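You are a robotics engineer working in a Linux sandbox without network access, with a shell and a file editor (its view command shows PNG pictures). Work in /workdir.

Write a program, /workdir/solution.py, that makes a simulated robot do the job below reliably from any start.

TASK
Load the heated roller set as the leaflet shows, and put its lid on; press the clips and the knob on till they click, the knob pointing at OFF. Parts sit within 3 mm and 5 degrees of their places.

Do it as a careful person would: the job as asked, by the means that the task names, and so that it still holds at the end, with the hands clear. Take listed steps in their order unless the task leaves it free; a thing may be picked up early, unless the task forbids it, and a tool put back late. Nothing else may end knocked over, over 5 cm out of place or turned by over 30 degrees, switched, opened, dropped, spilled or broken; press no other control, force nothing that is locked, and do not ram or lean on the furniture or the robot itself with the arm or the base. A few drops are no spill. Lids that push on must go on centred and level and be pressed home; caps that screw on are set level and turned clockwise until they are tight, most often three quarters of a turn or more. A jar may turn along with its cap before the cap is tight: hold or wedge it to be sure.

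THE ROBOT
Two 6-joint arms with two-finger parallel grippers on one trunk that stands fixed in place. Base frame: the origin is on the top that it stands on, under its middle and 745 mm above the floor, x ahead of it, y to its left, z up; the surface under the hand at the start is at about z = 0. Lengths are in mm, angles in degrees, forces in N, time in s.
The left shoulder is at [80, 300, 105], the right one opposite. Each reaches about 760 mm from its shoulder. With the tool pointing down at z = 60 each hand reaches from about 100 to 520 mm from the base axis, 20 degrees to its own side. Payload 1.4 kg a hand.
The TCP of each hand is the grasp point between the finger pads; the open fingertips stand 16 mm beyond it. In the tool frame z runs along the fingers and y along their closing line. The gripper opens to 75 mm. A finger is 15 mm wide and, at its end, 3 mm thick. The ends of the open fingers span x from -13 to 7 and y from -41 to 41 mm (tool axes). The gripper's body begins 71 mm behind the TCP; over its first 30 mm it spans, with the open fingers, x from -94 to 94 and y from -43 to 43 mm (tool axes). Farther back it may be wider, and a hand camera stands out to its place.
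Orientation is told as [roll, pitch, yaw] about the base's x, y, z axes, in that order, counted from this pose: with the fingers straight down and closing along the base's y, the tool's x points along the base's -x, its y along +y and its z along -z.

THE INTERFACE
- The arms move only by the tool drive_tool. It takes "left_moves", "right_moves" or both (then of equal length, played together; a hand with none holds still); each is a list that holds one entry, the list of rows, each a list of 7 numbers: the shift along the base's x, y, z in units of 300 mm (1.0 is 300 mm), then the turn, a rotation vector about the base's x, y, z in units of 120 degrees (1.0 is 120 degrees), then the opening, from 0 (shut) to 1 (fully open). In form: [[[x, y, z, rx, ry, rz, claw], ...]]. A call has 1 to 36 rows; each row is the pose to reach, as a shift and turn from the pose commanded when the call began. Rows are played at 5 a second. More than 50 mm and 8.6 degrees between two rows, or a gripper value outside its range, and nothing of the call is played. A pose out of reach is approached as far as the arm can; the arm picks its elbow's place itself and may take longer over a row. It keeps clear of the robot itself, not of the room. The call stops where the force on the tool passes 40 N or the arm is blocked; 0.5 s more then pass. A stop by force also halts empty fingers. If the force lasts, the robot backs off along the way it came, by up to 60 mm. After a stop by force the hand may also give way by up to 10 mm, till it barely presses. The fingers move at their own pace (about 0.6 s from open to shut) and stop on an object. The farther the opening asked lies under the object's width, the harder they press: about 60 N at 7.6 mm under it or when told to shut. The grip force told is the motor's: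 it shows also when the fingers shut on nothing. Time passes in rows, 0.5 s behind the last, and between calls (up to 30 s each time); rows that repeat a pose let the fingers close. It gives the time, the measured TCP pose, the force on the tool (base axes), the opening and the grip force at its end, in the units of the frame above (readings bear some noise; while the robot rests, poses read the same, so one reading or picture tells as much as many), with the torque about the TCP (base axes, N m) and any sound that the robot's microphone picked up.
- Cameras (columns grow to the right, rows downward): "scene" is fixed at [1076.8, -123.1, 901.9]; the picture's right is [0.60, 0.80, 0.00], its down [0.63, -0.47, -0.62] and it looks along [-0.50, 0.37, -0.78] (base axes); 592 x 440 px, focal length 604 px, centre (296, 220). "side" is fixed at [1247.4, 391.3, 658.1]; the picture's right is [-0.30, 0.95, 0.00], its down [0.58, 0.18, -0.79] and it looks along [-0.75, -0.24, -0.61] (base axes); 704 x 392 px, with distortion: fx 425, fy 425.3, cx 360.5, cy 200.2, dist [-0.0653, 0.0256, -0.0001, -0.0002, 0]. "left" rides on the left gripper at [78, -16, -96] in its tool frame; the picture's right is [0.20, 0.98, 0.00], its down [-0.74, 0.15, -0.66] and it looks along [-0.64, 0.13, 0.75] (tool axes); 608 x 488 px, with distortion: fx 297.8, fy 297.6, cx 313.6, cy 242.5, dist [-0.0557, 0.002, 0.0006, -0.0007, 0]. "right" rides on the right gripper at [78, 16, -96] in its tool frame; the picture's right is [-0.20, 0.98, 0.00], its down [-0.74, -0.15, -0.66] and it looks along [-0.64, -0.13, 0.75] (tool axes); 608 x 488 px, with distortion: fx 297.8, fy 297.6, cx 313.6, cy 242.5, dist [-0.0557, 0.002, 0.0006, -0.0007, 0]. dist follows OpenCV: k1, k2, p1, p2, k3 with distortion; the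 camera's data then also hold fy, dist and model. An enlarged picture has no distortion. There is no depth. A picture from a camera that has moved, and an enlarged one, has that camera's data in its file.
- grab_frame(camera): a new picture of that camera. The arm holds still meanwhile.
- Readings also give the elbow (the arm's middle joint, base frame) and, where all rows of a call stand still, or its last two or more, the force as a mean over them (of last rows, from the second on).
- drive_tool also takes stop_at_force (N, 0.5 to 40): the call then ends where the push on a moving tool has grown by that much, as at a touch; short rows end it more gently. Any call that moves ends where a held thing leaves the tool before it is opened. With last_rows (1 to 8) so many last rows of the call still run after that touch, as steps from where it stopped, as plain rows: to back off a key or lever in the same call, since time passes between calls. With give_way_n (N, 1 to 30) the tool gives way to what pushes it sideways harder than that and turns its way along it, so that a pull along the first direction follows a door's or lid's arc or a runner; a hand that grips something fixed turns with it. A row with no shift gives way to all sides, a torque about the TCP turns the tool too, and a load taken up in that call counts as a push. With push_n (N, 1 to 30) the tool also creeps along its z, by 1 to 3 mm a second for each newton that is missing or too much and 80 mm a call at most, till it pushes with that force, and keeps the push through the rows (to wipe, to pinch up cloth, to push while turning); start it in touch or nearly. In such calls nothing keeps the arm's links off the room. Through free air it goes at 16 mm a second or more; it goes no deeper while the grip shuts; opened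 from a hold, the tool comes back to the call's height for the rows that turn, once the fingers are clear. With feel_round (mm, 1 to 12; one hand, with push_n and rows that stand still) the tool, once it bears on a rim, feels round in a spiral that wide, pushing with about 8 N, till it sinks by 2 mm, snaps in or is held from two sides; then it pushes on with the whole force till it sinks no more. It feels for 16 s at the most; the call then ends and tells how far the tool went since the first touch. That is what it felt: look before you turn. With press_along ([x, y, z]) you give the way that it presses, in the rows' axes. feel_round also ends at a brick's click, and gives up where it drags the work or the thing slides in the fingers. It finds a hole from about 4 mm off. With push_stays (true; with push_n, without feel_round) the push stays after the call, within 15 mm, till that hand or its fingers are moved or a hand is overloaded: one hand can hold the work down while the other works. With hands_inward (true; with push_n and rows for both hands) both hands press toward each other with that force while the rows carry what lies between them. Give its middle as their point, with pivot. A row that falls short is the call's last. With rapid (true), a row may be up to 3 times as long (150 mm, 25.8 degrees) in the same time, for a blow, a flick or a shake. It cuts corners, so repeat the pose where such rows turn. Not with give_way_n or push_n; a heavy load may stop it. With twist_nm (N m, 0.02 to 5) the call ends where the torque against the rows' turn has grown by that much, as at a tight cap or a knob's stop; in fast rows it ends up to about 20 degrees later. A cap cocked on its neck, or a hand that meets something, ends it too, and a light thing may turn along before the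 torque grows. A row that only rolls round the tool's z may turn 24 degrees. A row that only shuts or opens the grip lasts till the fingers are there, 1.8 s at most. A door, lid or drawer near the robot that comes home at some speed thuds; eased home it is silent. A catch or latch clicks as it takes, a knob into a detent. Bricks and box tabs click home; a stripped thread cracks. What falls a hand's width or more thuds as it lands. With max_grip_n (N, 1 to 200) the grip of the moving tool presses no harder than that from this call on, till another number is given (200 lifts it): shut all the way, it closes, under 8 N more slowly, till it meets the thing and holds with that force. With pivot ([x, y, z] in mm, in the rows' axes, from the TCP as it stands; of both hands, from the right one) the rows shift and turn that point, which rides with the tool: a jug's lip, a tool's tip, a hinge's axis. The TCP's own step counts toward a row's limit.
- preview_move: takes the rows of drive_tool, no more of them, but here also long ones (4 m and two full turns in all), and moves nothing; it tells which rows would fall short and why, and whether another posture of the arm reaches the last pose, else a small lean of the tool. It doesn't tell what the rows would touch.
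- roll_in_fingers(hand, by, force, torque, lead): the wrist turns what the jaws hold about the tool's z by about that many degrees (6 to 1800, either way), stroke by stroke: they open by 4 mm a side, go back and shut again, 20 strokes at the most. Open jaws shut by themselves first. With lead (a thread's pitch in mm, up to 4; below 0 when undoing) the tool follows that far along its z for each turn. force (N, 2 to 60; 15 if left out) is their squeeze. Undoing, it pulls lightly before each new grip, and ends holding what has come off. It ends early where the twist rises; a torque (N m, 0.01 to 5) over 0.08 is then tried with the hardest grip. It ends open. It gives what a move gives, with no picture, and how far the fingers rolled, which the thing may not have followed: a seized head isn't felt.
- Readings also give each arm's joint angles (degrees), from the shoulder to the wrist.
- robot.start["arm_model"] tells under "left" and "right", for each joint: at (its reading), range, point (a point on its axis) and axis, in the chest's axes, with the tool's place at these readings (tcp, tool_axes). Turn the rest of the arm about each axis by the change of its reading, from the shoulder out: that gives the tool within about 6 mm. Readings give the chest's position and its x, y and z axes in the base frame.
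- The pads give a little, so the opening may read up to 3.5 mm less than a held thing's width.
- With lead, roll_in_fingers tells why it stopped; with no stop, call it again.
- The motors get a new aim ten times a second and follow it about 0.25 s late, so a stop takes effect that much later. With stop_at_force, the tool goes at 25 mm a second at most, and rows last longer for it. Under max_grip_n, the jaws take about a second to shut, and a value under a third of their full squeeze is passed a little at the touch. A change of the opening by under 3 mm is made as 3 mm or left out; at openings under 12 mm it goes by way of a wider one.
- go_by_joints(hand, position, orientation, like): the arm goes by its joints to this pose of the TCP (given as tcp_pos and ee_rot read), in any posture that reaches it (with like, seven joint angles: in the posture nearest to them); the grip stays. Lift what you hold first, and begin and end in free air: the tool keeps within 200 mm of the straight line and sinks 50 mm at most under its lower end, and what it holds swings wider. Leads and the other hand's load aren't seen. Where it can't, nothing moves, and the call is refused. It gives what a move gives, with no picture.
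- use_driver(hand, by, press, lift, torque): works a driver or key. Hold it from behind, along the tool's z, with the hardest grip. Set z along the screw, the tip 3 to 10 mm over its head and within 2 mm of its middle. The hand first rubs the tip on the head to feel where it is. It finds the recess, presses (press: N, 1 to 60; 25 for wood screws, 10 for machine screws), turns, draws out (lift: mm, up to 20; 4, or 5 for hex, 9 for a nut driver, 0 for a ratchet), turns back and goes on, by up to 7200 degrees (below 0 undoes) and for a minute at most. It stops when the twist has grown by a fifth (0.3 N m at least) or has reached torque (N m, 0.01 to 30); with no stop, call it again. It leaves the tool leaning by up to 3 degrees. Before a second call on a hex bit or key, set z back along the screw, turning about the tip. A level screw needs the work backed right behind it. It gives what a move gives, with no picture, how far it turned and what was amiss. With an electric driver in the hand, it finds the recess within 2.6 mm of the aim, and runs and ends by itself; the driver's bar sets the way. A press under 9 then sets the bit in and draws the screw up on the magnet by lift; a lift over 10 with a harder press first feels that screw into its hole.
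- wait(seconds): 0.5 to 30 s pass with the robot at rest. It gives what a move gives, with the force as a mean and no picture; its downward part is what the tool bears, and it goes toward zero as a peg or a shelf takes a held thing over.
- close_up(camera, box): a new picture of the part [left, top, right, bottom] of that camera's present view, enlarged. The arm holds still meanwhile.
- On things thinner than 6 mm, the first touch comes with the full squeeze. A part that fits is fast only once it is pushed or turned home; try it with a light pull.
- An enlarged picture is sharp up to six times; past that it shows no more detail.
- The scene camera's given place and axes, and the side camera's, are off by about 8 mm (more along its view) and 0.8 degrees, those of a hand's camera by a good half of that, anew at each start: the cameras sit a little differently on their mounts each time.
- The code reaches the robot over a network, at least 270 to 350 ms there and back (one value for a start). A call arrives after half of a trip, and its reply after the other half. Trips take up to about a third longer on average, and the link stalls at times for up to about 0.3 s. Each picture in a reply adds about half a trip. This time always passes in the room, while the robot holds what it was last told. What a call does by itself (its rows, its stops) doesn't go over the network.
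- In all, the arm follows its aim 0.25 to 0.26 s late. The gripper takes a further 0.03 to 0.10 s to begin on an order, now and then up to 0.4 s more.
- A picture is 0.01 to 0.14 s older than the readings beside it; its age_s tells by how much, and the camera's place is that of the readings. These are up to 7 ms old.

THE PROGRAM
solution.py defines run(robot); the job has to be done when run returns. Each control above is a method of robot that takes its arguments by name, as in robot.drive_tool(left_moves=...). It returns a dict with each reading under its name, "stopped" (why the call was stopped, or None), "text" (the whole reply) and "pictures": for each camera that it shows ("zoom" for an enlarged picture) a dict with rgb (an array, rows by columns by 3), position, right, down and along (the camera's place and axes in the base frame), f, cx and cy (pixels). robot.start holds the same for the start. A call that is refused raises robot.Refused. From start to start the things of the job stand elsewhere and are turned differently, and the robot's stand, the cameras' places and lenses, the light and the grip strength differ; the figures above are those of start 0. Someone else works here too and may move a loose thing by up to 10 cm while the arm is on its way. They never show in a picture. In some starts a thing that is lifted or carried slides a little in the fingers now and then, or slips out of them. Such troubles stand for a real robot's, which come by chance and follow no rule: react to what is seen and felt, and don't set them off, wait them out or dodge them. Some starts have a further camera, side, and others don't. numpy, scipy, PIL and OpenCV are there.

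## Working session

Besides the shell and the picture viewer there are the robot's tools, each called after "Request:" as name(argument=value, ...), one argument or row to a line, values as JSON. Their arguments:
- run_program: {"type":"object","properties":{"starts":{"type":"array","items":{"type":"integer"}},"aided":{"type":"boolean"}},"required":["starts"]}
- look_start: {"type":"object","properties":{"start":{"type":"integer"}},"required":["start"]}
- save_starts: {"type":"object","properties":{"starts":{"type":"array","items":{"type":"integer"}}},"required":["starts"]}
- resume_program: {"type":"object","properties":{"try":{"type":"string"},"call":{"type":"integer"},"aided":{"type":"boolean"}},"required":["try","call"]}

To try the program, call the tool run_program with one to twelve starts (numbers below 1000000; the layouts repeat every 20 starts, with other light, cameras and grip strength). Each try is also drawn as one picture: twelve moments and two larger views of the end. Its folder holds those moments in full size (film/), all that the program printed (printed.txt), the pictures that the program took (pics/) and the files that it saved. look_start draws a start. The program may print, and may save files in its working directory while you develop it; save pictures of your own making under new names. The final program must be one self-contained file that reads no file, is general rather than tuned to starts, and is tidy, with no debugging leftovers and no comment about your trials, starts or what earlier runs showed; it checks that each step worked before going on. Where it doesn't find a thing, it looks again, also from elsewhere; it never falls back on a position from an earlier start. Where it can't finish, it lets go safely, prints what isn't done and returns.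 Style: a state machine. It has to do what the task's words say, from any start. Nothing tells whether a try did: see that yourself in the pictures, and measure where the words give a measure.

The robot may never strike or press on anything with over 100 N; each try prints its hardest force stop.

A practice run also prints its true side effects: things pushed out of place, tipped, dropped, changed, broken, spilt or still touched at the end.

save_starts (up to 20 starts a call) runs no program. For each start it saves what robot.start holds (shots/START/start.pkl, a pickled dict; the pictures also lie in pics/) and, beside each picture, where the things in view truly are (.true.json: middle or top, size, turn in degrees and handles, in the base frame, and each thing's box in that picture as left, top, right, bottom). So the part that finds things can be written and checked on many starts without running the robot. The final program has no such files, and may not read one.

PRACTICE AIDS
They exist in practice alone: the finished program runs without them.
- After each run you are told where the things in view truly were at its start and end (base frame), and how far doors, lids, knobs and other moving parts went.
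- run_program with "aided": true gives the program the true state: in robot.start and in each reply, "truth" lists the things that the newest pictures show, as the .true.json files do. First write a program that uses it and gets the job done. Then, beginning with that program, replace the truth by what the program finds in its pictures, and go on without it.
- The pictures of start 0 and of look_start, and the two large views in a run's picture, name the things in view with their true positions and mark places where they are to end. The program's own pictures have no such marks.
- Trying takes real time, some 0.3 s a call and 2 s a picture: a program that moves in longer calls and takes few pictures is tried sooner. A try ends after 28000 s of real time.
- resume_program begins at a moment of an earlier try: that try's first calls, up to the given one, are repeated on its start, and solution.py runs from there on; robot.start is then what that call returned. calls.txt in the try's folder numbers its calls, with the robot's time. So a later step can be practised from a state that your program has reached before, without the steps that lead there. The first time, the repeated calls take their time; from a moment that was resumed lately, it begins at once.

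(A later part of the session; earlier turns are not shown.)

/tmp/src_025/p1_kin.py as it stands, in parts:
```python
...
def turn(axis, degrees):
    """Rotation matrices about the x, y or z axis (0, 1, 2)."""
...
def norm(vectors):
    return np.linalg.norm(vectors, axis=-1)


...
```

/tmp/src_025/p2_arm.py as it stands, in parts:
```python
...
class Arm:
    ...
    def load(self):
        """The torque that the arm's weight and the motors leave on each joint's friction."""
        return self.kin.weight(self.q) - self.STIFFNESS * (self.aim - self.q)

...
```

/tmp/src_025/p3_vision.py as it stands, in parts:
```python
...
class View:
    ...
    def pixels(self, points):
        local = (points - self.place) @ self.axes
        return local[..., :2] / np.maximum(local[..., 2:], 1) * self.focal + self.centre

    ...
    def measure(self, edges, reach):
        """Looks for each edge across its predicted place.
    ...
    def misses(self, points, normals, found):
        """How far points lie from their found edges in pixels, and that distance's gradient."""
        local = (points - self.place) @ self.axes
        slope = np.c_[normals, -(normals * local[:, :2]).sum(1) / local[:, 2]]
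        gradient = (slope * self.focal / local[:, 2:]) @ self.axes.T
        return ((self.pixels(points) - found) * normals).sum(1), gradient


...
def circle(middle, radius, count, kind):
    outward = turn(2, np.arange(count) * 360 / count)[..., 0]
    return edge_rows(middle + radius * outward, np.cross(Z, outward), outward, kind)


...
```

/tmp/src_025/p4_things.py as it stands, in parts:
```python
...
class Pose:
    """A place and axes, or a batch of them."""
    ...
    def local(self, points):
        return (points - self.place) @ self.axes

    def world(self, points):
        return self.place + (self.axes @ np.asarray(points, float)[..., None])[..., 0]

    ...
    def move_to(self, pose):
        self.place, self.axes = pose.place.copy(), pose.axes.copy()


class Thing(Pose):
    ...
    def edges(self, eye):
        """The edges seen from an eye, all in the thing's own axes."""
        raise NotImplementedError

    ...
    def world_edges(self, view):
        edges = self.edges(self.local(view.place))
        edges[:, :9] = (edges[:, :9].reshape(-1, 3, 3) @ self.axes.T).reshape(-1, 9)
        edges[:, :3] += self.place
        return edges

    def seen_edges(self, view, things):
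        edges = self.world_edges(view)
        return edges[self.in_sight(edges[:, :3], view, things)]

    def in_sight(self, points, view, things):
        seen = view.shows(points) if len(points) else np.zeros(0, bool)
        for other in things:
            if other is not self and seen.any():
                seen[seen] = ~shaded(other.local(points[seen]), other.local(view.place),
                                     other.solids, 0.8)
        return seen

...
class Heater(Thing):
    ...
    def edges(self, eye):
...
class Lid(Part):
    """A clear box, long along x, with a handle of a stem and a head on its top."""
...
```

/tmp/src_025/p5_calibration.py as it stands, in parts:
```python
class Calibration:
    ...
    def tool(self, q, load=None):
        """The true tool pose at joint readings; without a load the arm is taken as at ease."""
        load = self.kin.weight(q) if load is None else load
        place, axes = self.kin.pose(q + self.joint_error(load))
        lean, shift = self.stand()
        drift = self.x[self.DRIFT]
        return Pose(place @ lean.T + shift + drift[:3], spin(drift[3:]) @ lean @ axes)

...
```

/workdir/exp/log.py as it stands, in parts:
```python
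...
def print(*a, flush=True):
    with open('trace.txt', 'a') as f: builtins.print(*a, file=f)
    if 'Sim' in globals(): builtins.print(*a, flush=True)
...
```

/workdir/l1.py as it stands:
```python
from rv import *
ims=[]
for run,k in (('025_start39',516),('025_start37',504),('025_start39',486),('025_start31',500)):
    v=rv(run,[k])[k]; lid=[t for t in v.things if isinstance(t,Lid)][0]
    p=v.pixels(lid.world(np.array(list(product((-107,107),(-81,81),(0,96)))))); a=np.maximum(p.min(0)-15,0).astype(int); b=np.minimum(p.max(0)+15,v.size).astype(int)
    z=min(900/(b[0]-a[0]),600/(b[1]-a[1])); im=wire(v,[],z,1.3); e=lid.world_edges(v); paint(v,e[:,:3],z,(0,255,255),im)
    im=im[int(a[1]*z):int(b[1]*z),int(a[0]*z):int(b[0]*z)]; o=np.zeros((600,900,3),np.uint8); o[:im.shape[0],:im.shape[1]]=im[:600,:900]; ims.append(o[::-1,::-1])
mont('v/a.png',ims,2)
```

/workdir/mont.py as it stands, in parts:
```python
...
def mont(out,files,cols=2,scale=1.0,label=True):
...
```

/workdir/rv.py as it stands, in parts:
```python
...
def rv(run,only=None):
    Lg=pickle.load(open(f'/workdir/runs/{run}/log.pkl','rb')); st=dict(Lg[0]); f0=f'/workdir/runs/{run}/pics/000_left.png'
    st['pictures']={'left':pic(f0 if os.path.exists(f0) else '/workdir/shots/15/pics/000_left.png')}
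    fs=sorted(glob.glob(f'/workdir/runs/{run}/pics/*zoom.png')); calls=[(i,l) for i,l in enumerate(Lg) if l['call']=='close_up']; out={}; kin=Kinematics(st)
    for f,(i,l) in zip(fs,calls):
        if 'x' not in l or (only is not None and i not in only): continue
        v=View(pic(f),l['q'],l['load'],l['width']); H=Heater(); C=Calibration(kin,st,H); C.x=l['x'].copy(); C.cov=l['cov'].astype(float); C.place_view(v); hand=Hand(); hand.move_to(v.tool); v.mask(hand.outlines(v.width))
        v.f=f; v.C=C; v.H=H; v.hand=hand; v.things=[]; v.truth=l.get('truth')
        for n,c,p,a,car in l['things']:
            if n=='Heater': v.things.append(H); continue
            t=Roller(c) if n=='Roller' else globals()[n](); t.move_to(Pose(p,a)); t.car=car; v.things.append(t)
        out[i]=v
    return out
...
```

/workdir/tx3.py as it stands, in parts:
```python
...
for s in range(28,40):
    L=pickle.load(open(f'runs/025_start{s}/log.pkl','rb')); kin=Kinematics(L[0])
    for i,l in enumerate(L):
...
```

View /workdir/v/a.png

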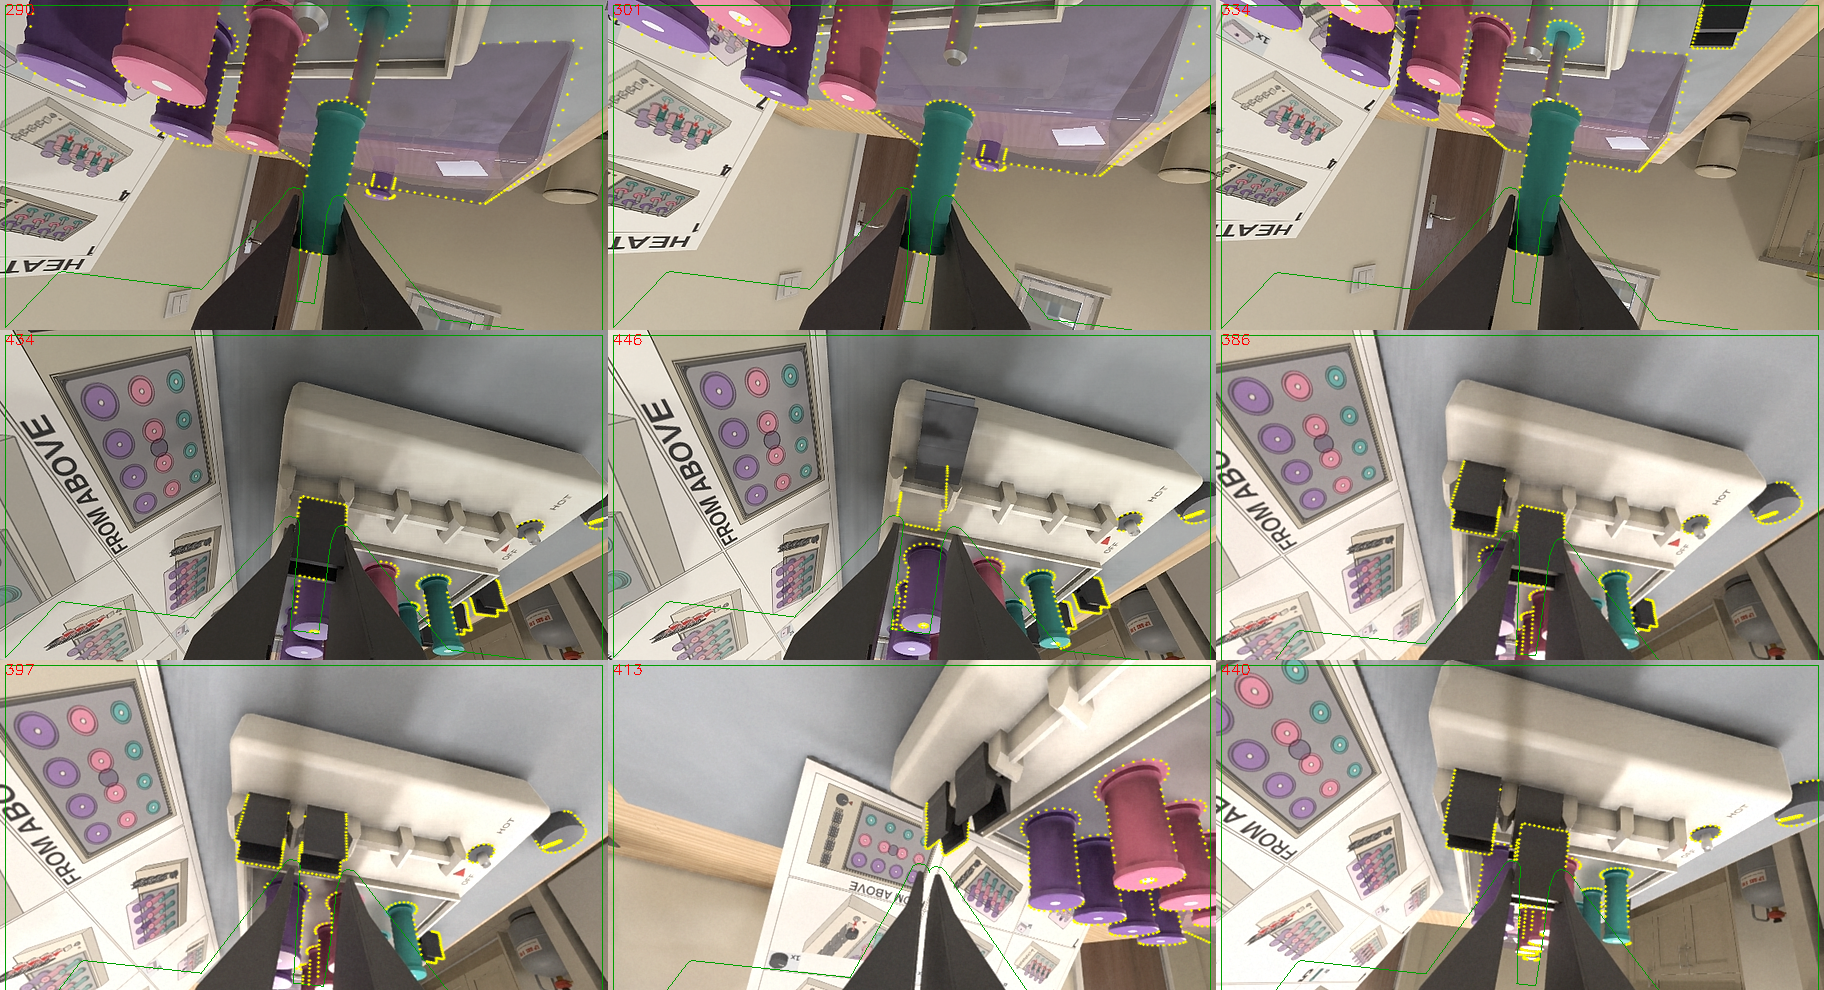

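```bash
cd /workdir && sed -i "s/('025_start39',486),('025_start31',500)/('025_start37',476),('025_start31',500)/; s/lid=\[t for t in v.things if isinstance(t,Lid)\]\[0\]/lid=([t for t in v.things if isinstance(t,Lid)] or [lid])[0]/" l1.py && python3 l1.py
```

```text
(no output)
```

View /workdir/v/a.png

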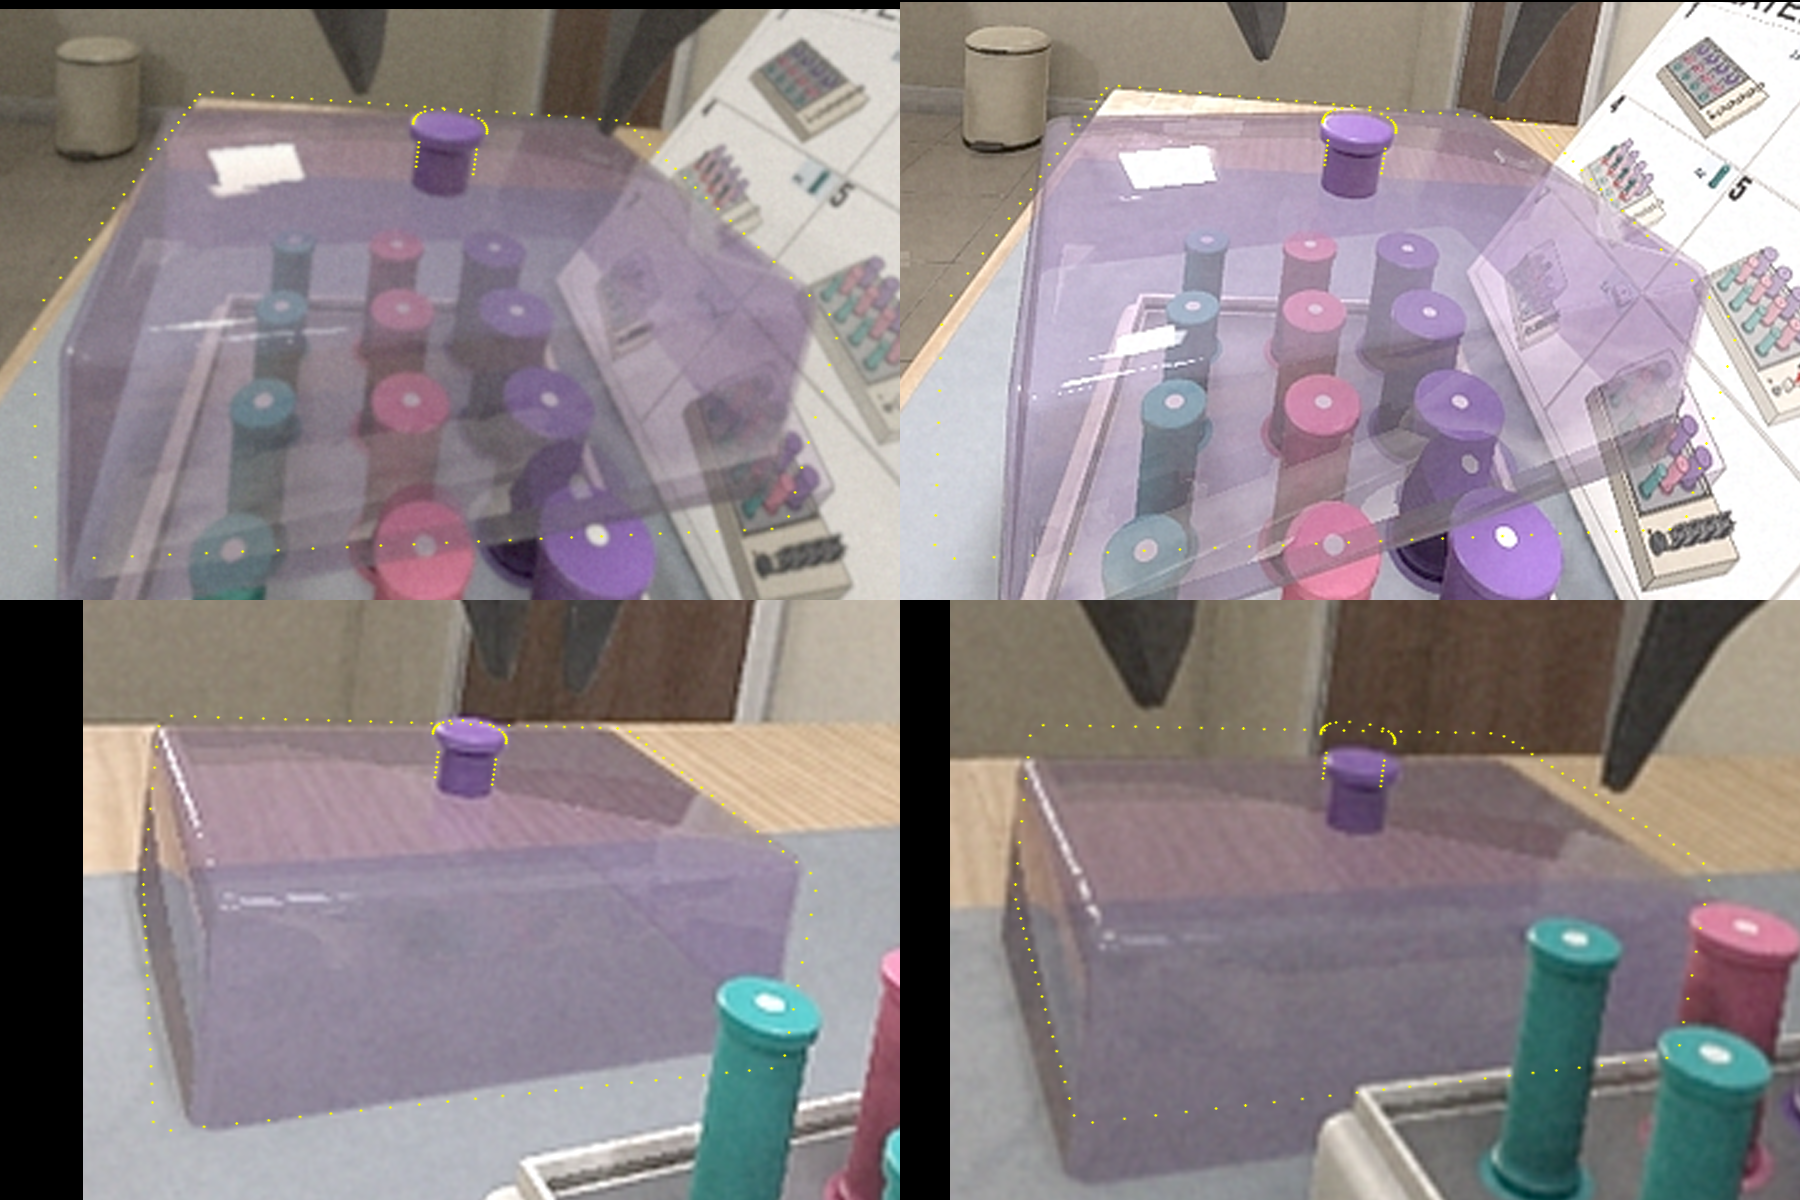

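```bash
cd /workdir && grep -h 'seated knob' runs/025_start*/trace.txt
cat > l2.py <<'E'
from rv import *
from scipy.optimize import least_squares
D=[]
for s in (34,35,36,37,38,39):
    run=f'025_start{s}'; L=pickle.load(open(f'runs/{run}/log.pkl','rb')); ks=[i for i,l in enumerate(L[:330]) if 'x' in l and i>6]
    for k,v in rv(run,ks).items():
        lid=Lid(); lid.move_to(v.H@Pose([275,40,9],turn(2,90))); eye=lid.local(v.place)
        if norm(eye)>480 or eye[2]<100: continue
        th=[t for t in v.things if not isinstance(t,Lid)]
        if len(v.H.seen_edges(v,th))<120: continue
        e=lid.world_edges(v); own=lid.edges(eye); ok=lid.in_sight(e[:,:3],v,th); e=e[ok]; own=own[ok]
        if len(e)<20: continue
        n,f,st=v.measure(e,5); m,g=v.misses(e[:,:3],n,f); d=-m/norm(g)
        for o,dd,a in zip(own[st],d[st],(g/norm(g)[:,None]@lid.axes)[st]): D.append((*o[:3],dd,*a))
D=np.array(D); print(len(D))
def rep(name,sel): print(name,sel.sum(),'median %.2f'%np.median(D[sel,3]),'mad %.2f'%np.median(abs(D[sel,3]-np.median(D[sel,3]))),'normal',np.round(D[sel,4:7].mean(0),2)) if sel.sum() else None
x,y,z=D[:,:3].T; H=np.hypot(x,y)<20
for nm,c in (('x+',x>106.9),('x-',x<-106.9),('y+',y>80.9),('y-',y<-80.9)):
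    rep('bottom '+nm,c&(z<.01)); rep('top '+nm,c&(abs(z-72)<.01))
for a in (-1,1):
    for b in (-1,1): rep(f'vert {a}{b}',(x*a>106.9)&(y*b>80.9)&(z>.1)&(z<71.9))
for a in (-1,1): rep(f'stem {a}',H&(z<88)&(D[:,4]*a>0)); rep(f'head side {a}',H&(z>90)&(D[:,4]*a>.7))
rep('head top',H&(D[:,6]>.8))
E
python3 l2.py
```

```text
seated knob 0.92 0.94 [-0.1  0.3 -0.1] [1.2 0.1 0.4]
seated knob 0.96 0.94 [-0.2  0.1 -0.4] [1.2 0.1 1.4]
seated knob 0.94 0.91 [-0.1  0.2 -0.1] [1.1 0.4 1.3]
seated knob 1.0 0.91 [-0.5  0.5  0.2] [1.  0.3 1.2]
seated knob 0.9 0.93 [-0.6  0.9 -0. ] [0.9 0.2 0.6]
5956
bottom x+ 113 median -0.49 mad 0.26 normal [ 0.92  0.   -0.39]
top x+ 1115 median -2.32 mad 0.68 normal [ 0.62 -0.    0.75]
bottom x- 16 median 0.66 mad 0.03 normal [-1.    0.   -0.06]
top x- 452 median -2.43 mad 0.51 normal [-0.65 -0.    0.71]
bottom y+ 260 median -0.78 mad 0.25 normal [-0.    0.53 -0.85]
top y- 1149 median -0.97 mad 0.54 normal [ 0.   -0.23  0.97]
vert -1-1 2 median 0.49 mad 0.28 normal [-1.   -0.03  0.  ]
vert -11 56 median -4.00 mad 0.28 normal [-0.8   0.58  0.  ]
vert 1-1 16 median -1.61 mad 0.78 normal [ 0.99 -0.15  0.  ]
vert 11 548 median -3.18 mad 0.34 normal [0.91 0.39 0.  ]
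stem -1 405 median -0.85 mad 0.22 normal [-0.97  0.05  0.  ]
head side -1 368 median -0.48 mad 0.71 normal [-0.89  0.01  0.26]
stem 1 457 median -0.49 mad 0.20 normal [0.97 0.02 0.  ]
head side 1 426 median -0.63 mad 0.67 normal [ 0.9  -0.01  0.25]
head top 419 median -4.17 mad 1.57 normal [ 0.01 -0.16  0.93]
```

```bash
cd /workdir && cat > l3.py <<'E'
from rv import *
ims=[]
for run,k in (('025_start39',518),('025_start39',520),('025_start37',506),('025_start37',508),('025_start39',503),('025_start37',467)):
    v=rv(run,[k])[k]; lid=[t for t in v.things if isinstance(t,Lid)][0]
    c=v.pixels(lid.world(84*Z)); s=v.focal/norm(lid.world(84*Z)-v.place); h=int(24*s); z=500/(2*h)
    im=cv2.getRectSubPix(np.uint8(np.clip(v.rgb[...,::-1]*1.5,0,255)),(2*h,2*h),tuple(map(float,c))); im=cv2.resize(im,(500,500),interpolation=cv2.INTER_CUBIC)
    e=lid.world_edges(v); p=(v.pixels(e[:,:3])-c)*z+250
    for x,y in p: cv2.circle(im,(int(x),int(y)),1,(0,255,255),-1)
    ims.append(im[::-1,::-1]); print(lid.local(v.place))
mont('v/a.png',ims,3)
E
python3 l3.py
```

```text
[-49.93 101.63 110.98]
[-46.77 103.94  70.29]
[-57.48 105.53 120.32]
[-57.39 109.7   82.68]
[  8.6  117.54  95.59]
[ -3.1  133.74  88.93]
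```

View /workdir/v/a.png

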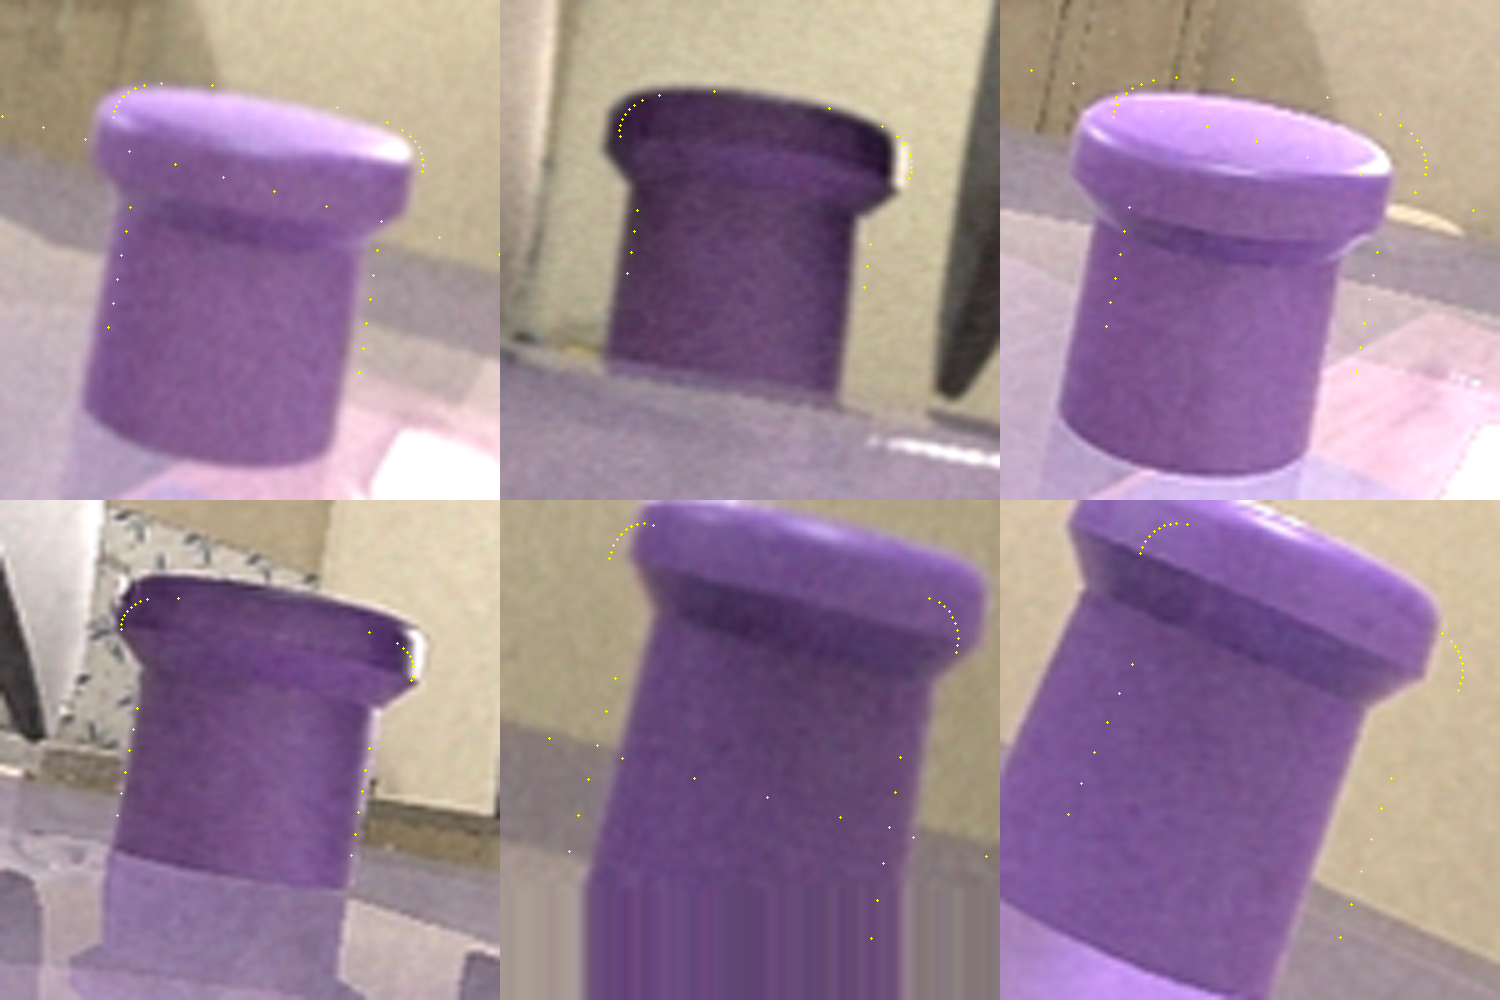

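```bash
cd /workdir && wc -l src/*.py && cat src/p1*.py src/p2*.py
```

```text
  130 src/p1_kin.py
  128 src/p2_arm.py
  219 src/p3_vision.py
  304 src/p4_things.py
  200 src/p5_calibration.py
  253 src/p6_pilot.py
  478 src/p7_task.py
 1712 total
"""Loads the heated roller set with the left arm: rollers, clips, knob, lid.

Lengths are in mm, angles in degrees and forces in N.
"""
from functools import cached_property, partial
from itertools import product

import cv2
import numpy as np
from scipy.spatial.transform import Rotation

X, Y, Z = np.eye(3)


def turn(axis, degrees):
    """Rotation matrices about the x, y or z axis (0, 1, 2)."""
    angle = np.radians(degrees)
    i, j = (axis + 1) % 3, (axis + 2) % 3
    m = np.zeros(np.shape(angle) + (3, 3))
    m[..., axis, axis] = 1
    m[..., i, i] = m[..., j, j] = np.cos(angle)
    m[..., j, i] = np.sin(angle)
    m[..., i, j] = -np.sin(angle)
    return m


def spin(vector):
    """Rotation matrix of a rotation vector."""
    return cv2.Rodrigues(np.radians(np.asarray(vector, float)))[0]


def spin_of(matrix):
    return Rotation.from_matrix(matrix).as_rotvec(degrees=True)


def hand_axes(heading, lean, roll=0.0):
    """Tool axes with the fingers leaning toward a heading and the camera under them."""
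    return turn(2, heading) @ turn(1, 180 - np.asarray(lean, float)) @ turn(2, roll)


def bearing(vector):
    return np.degrees(np.arctan2(vector[1], vector[0]))


def wrap(degrees, period=360):
    return (degrees + period / 2) % period - period / 2


def norm(vectors):
    return np.linalg.norm(vectors, axis=-1)


class Kinematics:
    """Closed-form kinematics of the left arm, measured off the robot's own model."""

    USED = [0, 1, 3, 4, 5, 6]
    MASSES = np.array([1.2, 1.0, 0.45, 1.1])

    def __init__(self, start):
        model = start["arm_model"]["left"]
        at = np.array(model["at"])[self.USED]
        chest = np.array(start["chest position"])
        points = np.array(model["point"])[self.USED] + chest
        self.limits = np.array(model["range"])[self.USED]
        self.base = points[0] * [1, 1, 0]
        flat = (points - self.base) @ turn(2, -at[0])
        self.shoulder = flat[1] * [1, 0, 1]
        upper, fore, wrist = np.diff(flat[1:5], axis=0)
        self.bend = bearing(fore[[2, 0]]) - at[1] - at[2]
        along = turn(1, at[1:4].sum())[:, 2]
        self.links = np.array([norm(upper), norm(fore), wrist @ along])
        pivot = self.base + turn(2, -at[0]) @ (flat[3] + self.links[2] * along)
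        self.tool = np.array(model["tool_axes"]) @ (np.array(model["tcp"]) + chest - pivot)
        self.limits[2, 0] = 3 - self.bend

    def chain(self, q):
        """The six joints' points and axes, and the tool's place and axes."""
        yaw = turn(2, -q[..., 0])
        pitch = np.cumsum(q[..., 1:4], -1) + [0, self.bend, 0]
        steps = self.links[:, None] * turn(1, pitch)[..., 2]
        flat = np.concatenate([0 * steps[..., :1, :], np.cumsum(steps, -2)], -2) + self.shoulder
        joints = self.base + flat @ np.swapaxes(yaw, -1, -2)
        wrist = yaw @ turn(1, pitch[..., 2])
        axes = wrist @ turn(0, 90 - q[..., 4]) @ turn(2, -q[..., 5])
        side = yaw[..., 1]
        lines = np.stack([-yaw[..., 2], side, side, side, -wrist[..., 0], -axes[..., 2]], -2)
        points = joints[..., [0, 0, 1, 2, 3, 3], :]
        points[..., 0, :] = self.base
        return points, lines, joints[..., 3, :] + axes @ self.tool, axes

    def pose(self, q):
        return self.chain(q)[2:]

    def jacobian(self, q, point=None):
        """Shift of a point on the tool, and the tool's turn, for a degree of each joint."""
        points, lines, place, _ = self.chain(q)
        point = place if point is None else point
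        return np.vstack([np.radians(np.cross(lines, point - points)).T, lines.T])

    def weight(self, q):
        """The torque of the arm's own weight about each joint, in N m."""
        points, lines, _, axes = self.chain(q)
        middles = np.stack([points[..., 1:3, :].mean(-2), points[..., 2:4, :].mean(-2),
                            points[..., 4, :], points[..., 4, :] + 40 * axes[..., 2]], -2)
        arms = middles[..., None, :, :] - points[..., :, None, :]
        levers = (np.cross(arms, -Z) * lines[..., :, None, :]).sum(-1)
        carried = np.arange(4) >= np.array([0, 0, 1, 2, 3, 3])[:, None]
        return 0.00981 * (levers * carried) @ self.MASSES

    def solve(self, place, axes, margin=0):
        """Joint angles for tool poses, and by how much (mm or degrees) each is out of reach."""
        pivot = place - axes @ self.tool - self.base
        yaw = -np.degrees(np.arctan2(pivot[..., 1], pivot[..., 0]))
        m = turn(2, yaw) @ axes
        pitch = np.degrees(np.arctan2(m[..., 0, 2], m[..., 2, 2]))
        pitch = wrap(pitch - 150) + 150
        upper, fore, wrist = self.links
        out = norm(pivot[..., :2]) - self.shoulder[0] - wrist * np.sin(np.radians(pitch))
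        up = pivot[..., 2] - self.shoulder[2] - wrist * np.cos(np.radians(pitch))
        span = np.hypot(out, up)
        elbow = np.arccos(np.clip((span ** 2 - upper ** 2 - fore ** 2) / (2 * upper * fore), -1, 1))
        elbow = np.maximum(elbow, np.radians(self.limits[2, 0] + self.bend + margin))
        reached = np.array([fore * np.sin(elbow), upper + fore * np.cos(elbow)])
        shoulder = np.degrees(np.arctan2(out, up) - np.arctan2(*reached))
        elbow = np.degrees(elbow) - self.bend
        q = np.stack([yaw, shoulder, elbow, pitch - shoulder - elbow,
                      90 + np.degrees(np.arcsin(np.clip(m[..., 1, 2], -1, 1))),
                      -np.degrees(np.arctan2(m[..., 1, 0], m[..., 1, 1]))], -1)
        kept = np.clip(q, *self.limits.T)
        return kept, abs(span - np.hypot(*reached)) + abs(q - kept).max(-1)


class Interrupted(Exception):
    """A step did not go as planned; the state machine decides what comes next."""


class Arm:
    """Drives the soft joints, adding to each aim what friction will take off it.

    All joint angles here are readings, not true angles.
    """

    STIFFNESS = np.radians([80, 80, 80, 10, 10, 10])
    FRICTION = np.array([[0.6, 0.25, 0.05, 1.0, 1.1, 0.8], [0.6, 0.75, 0.5, 1.0, 1.1, 0.8]])
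    FRICTION_PER_LOAD = np.array([0, 0.13, 0.15, 0.2, 0.2, 0.2])
    SCATTER = np.array([0.07, 0.2, 0.35, 0.25, 0.12, 0.13])
    LAG_ROWS = np.array([0.3, 0.3, 0.3, 0.7, 0.7, 0.7])
    MAX_OPENING = 75.0

    def __init__(self, robot):
        self.robot = robot
        self.kin = Kinematics(robot.start)
        self.friction = self.FRICTION.copy()
        self.opening, self.payload = self.MAX_OPENING, 0.0
        self.clicked = False
        self.read(robot.start)
        self.aim = self.q
        self.aim_known = False

    def read(self, reply):
        self.width = reply["left_gripper_width"]
        self.force = np.array(reply["left_contact_force"])
        self.reply = reply
        self.clicked |= any(word in str(reply.get("heard")) for word in ("snap", "click"))
        rough = np.array(reply["left_joint angles"])[self.kin.USED]
        self.q = self.sharpen(rough, reply["left_tcp_pos"], self.kin.pose(rough)[1], 1.0)

    def sharpen(self, q, place, axes, trust):
        """Joint angles near q that fit a reported tool pose."""
        for _ in range(2):
            now, now_axes = self.kin.pose(q)
            scale = np.repeat([0.3, 1 / trust], 3)
            jacobian = self.kin.jacobian(q) * scale[:, None]
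            miss = np.r_[place - now, spin_of(axes @ now_axes.T)] * scale
            q = q + np.linalg.solve(jacobian.T @ jacobian + 0.3 * np.eye(6), jacobian.T @ miss)
        return q

    def strides(self, path, shift):
        """The length of each step of a joint path in rows that shift the tool so far at most."""
        places, axes = self.kin.pose(path)
        swings = norm(spin_of(axes[1:] @ np.swapaxes(axes[:-1], 1, 2)))
        return np.maximum(norm(np.diff(places, axis=0)) / shift, swings / 7.2)

    def send(self, aims, **options):
        """Plays joint aims as rows; returns why the arm was stopped, if it was."""
        rows = [self.aim]
        for aim in np.clip(aims, *self.kin.limits.T):
            parts = int(3.5 * self.strides(np.linspace(rows[-1], aim, 5), 42).max()) + 1
            rows += list(np.linspace(rows[-1], aim, parts + 1)[1:])
        for first in range(1, len(rows), 36):
            chunk = np.array(rows[first:first + 36])
            origin, origin_axes = self.kin.pose(self.aim)
            places, axes = self.kin.pose(chunk)
            table = np.c_[(places - origin) / 300, spin_of(axes @ origin_axes.T) / 120,
                          np.full(len(chunk), self.opening / self.MAX_OPENING)]
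            self.read(self.robot.drive_tool(left_moves=[table.tolist()], **options))
            self.aim = chunk[-1]
            if self.reply["stopped"]:
                self.aim, self.aim_known = self.q, False
                return self.reply["stopped"]
        return None

    def anchor(self, q):
        """Goes to q by an absolute order, after which the aim is known again."""
        place, axes = self.kin.pose(q)
        angles = Rotation.from_matrix(axes @ turn(1, 180)).as_euler("xyz", degrees=True)
        self.read(self.robot.go_by_joints(hand="left", position=place.tolist(),
                                          orientation=angles.tolist()))
        self.aim, self.aim_known = q, True

    def load(self):
        """The torque that the arm's weight and the motors leave on each joint's friction."""
        return self.kin.weight(self.q) - self.STIFFNESS * (self.aim - self.q)

    def offsets(self, q, ways, push):
        """What to add to the aim for joints to slide their ways (0: to rest) and to push."""
        grown = self.FRICTION_PER_LOAD * abs(self.kin.weight(q))
        rising, falling = self.friction[0] + grown, self.friction[1] + grown
        points, lines, place, _ = self.kin.chain(q)
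        torque = np.cross(lines, place[..., None, :] - points) @ (push + self.payload * Z) / 1000
        return (rising - falling) / 2 + ways * (rising + falling) / 2 + torque / self.STIFFNESS

    def follow(self, path, push=0 * Z, learn=False):
        """Follows joint angles, one row each, and comes to rest with the joints unstrained.

        In free air it may learn from how far each joint fell short.
        """
        path = np.vstack([self.q, path])
        steps = np.diff(path, axis=0)
        way, run, ways = np.zeros(6), np.zeros(6), []
        for step in steps:
            run = np.where(step * run > 0, run + step, step)
            way = np.where(abs(run) > 0.05, np.sign(run), way)
            ways.append(way)
        leads = self.LAG_ROWS * (steps[1:] + steps[:-1]) / 2
        rows = np.vstack([path[0], path[1:-1] + leads, [path[-1]] * 4])
        ways = np.array([ways[0], *ways, way, way, 0 * way])
        stopped = self.send(rows + self.offsets(rows, ways, push))
        if learn and not stopped:
            joints = np.flatnonzero(abs(run) > (0.05 if len(steps) == 1 else 1))
            short = np.clip((path[-1] - self.q) * way, -0.6, 0.6)
            stuck = (self.q - path[0]) * way < 0.04
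            gain = np.where(stuck, 1, 0.35 if len(steps) == 1 else 0.15)
            self.friction[(way[joints] < 0).astype(int), joints] += (gain * short)[joints]
        return stopped

    def paced(self, path, speed, ease=False):
        """Resamples a dense joint path into rows, at a tool speed in mm a row."""
        total = np.r_[0, np.cumsum(self.strides(path, speed) + 1e-6)]
        shares = np.ones(int(np.ceil(total[-1] + ease)))
        if ease:
            shares[-2:] = [0.65, 0.3][-len(shares):]
        marks = np.cumsum(shares) / shares.sum() * total[-1]
        return np.stack([np.interp(marks, total, joint) for joint in path.T], -1)

    def grip(self, opening, force=200):
        self.opening = float(np.clip(opening, 0, self.MAX_OPENING))
        self.send([self.aim], max_grip_n=force)
```

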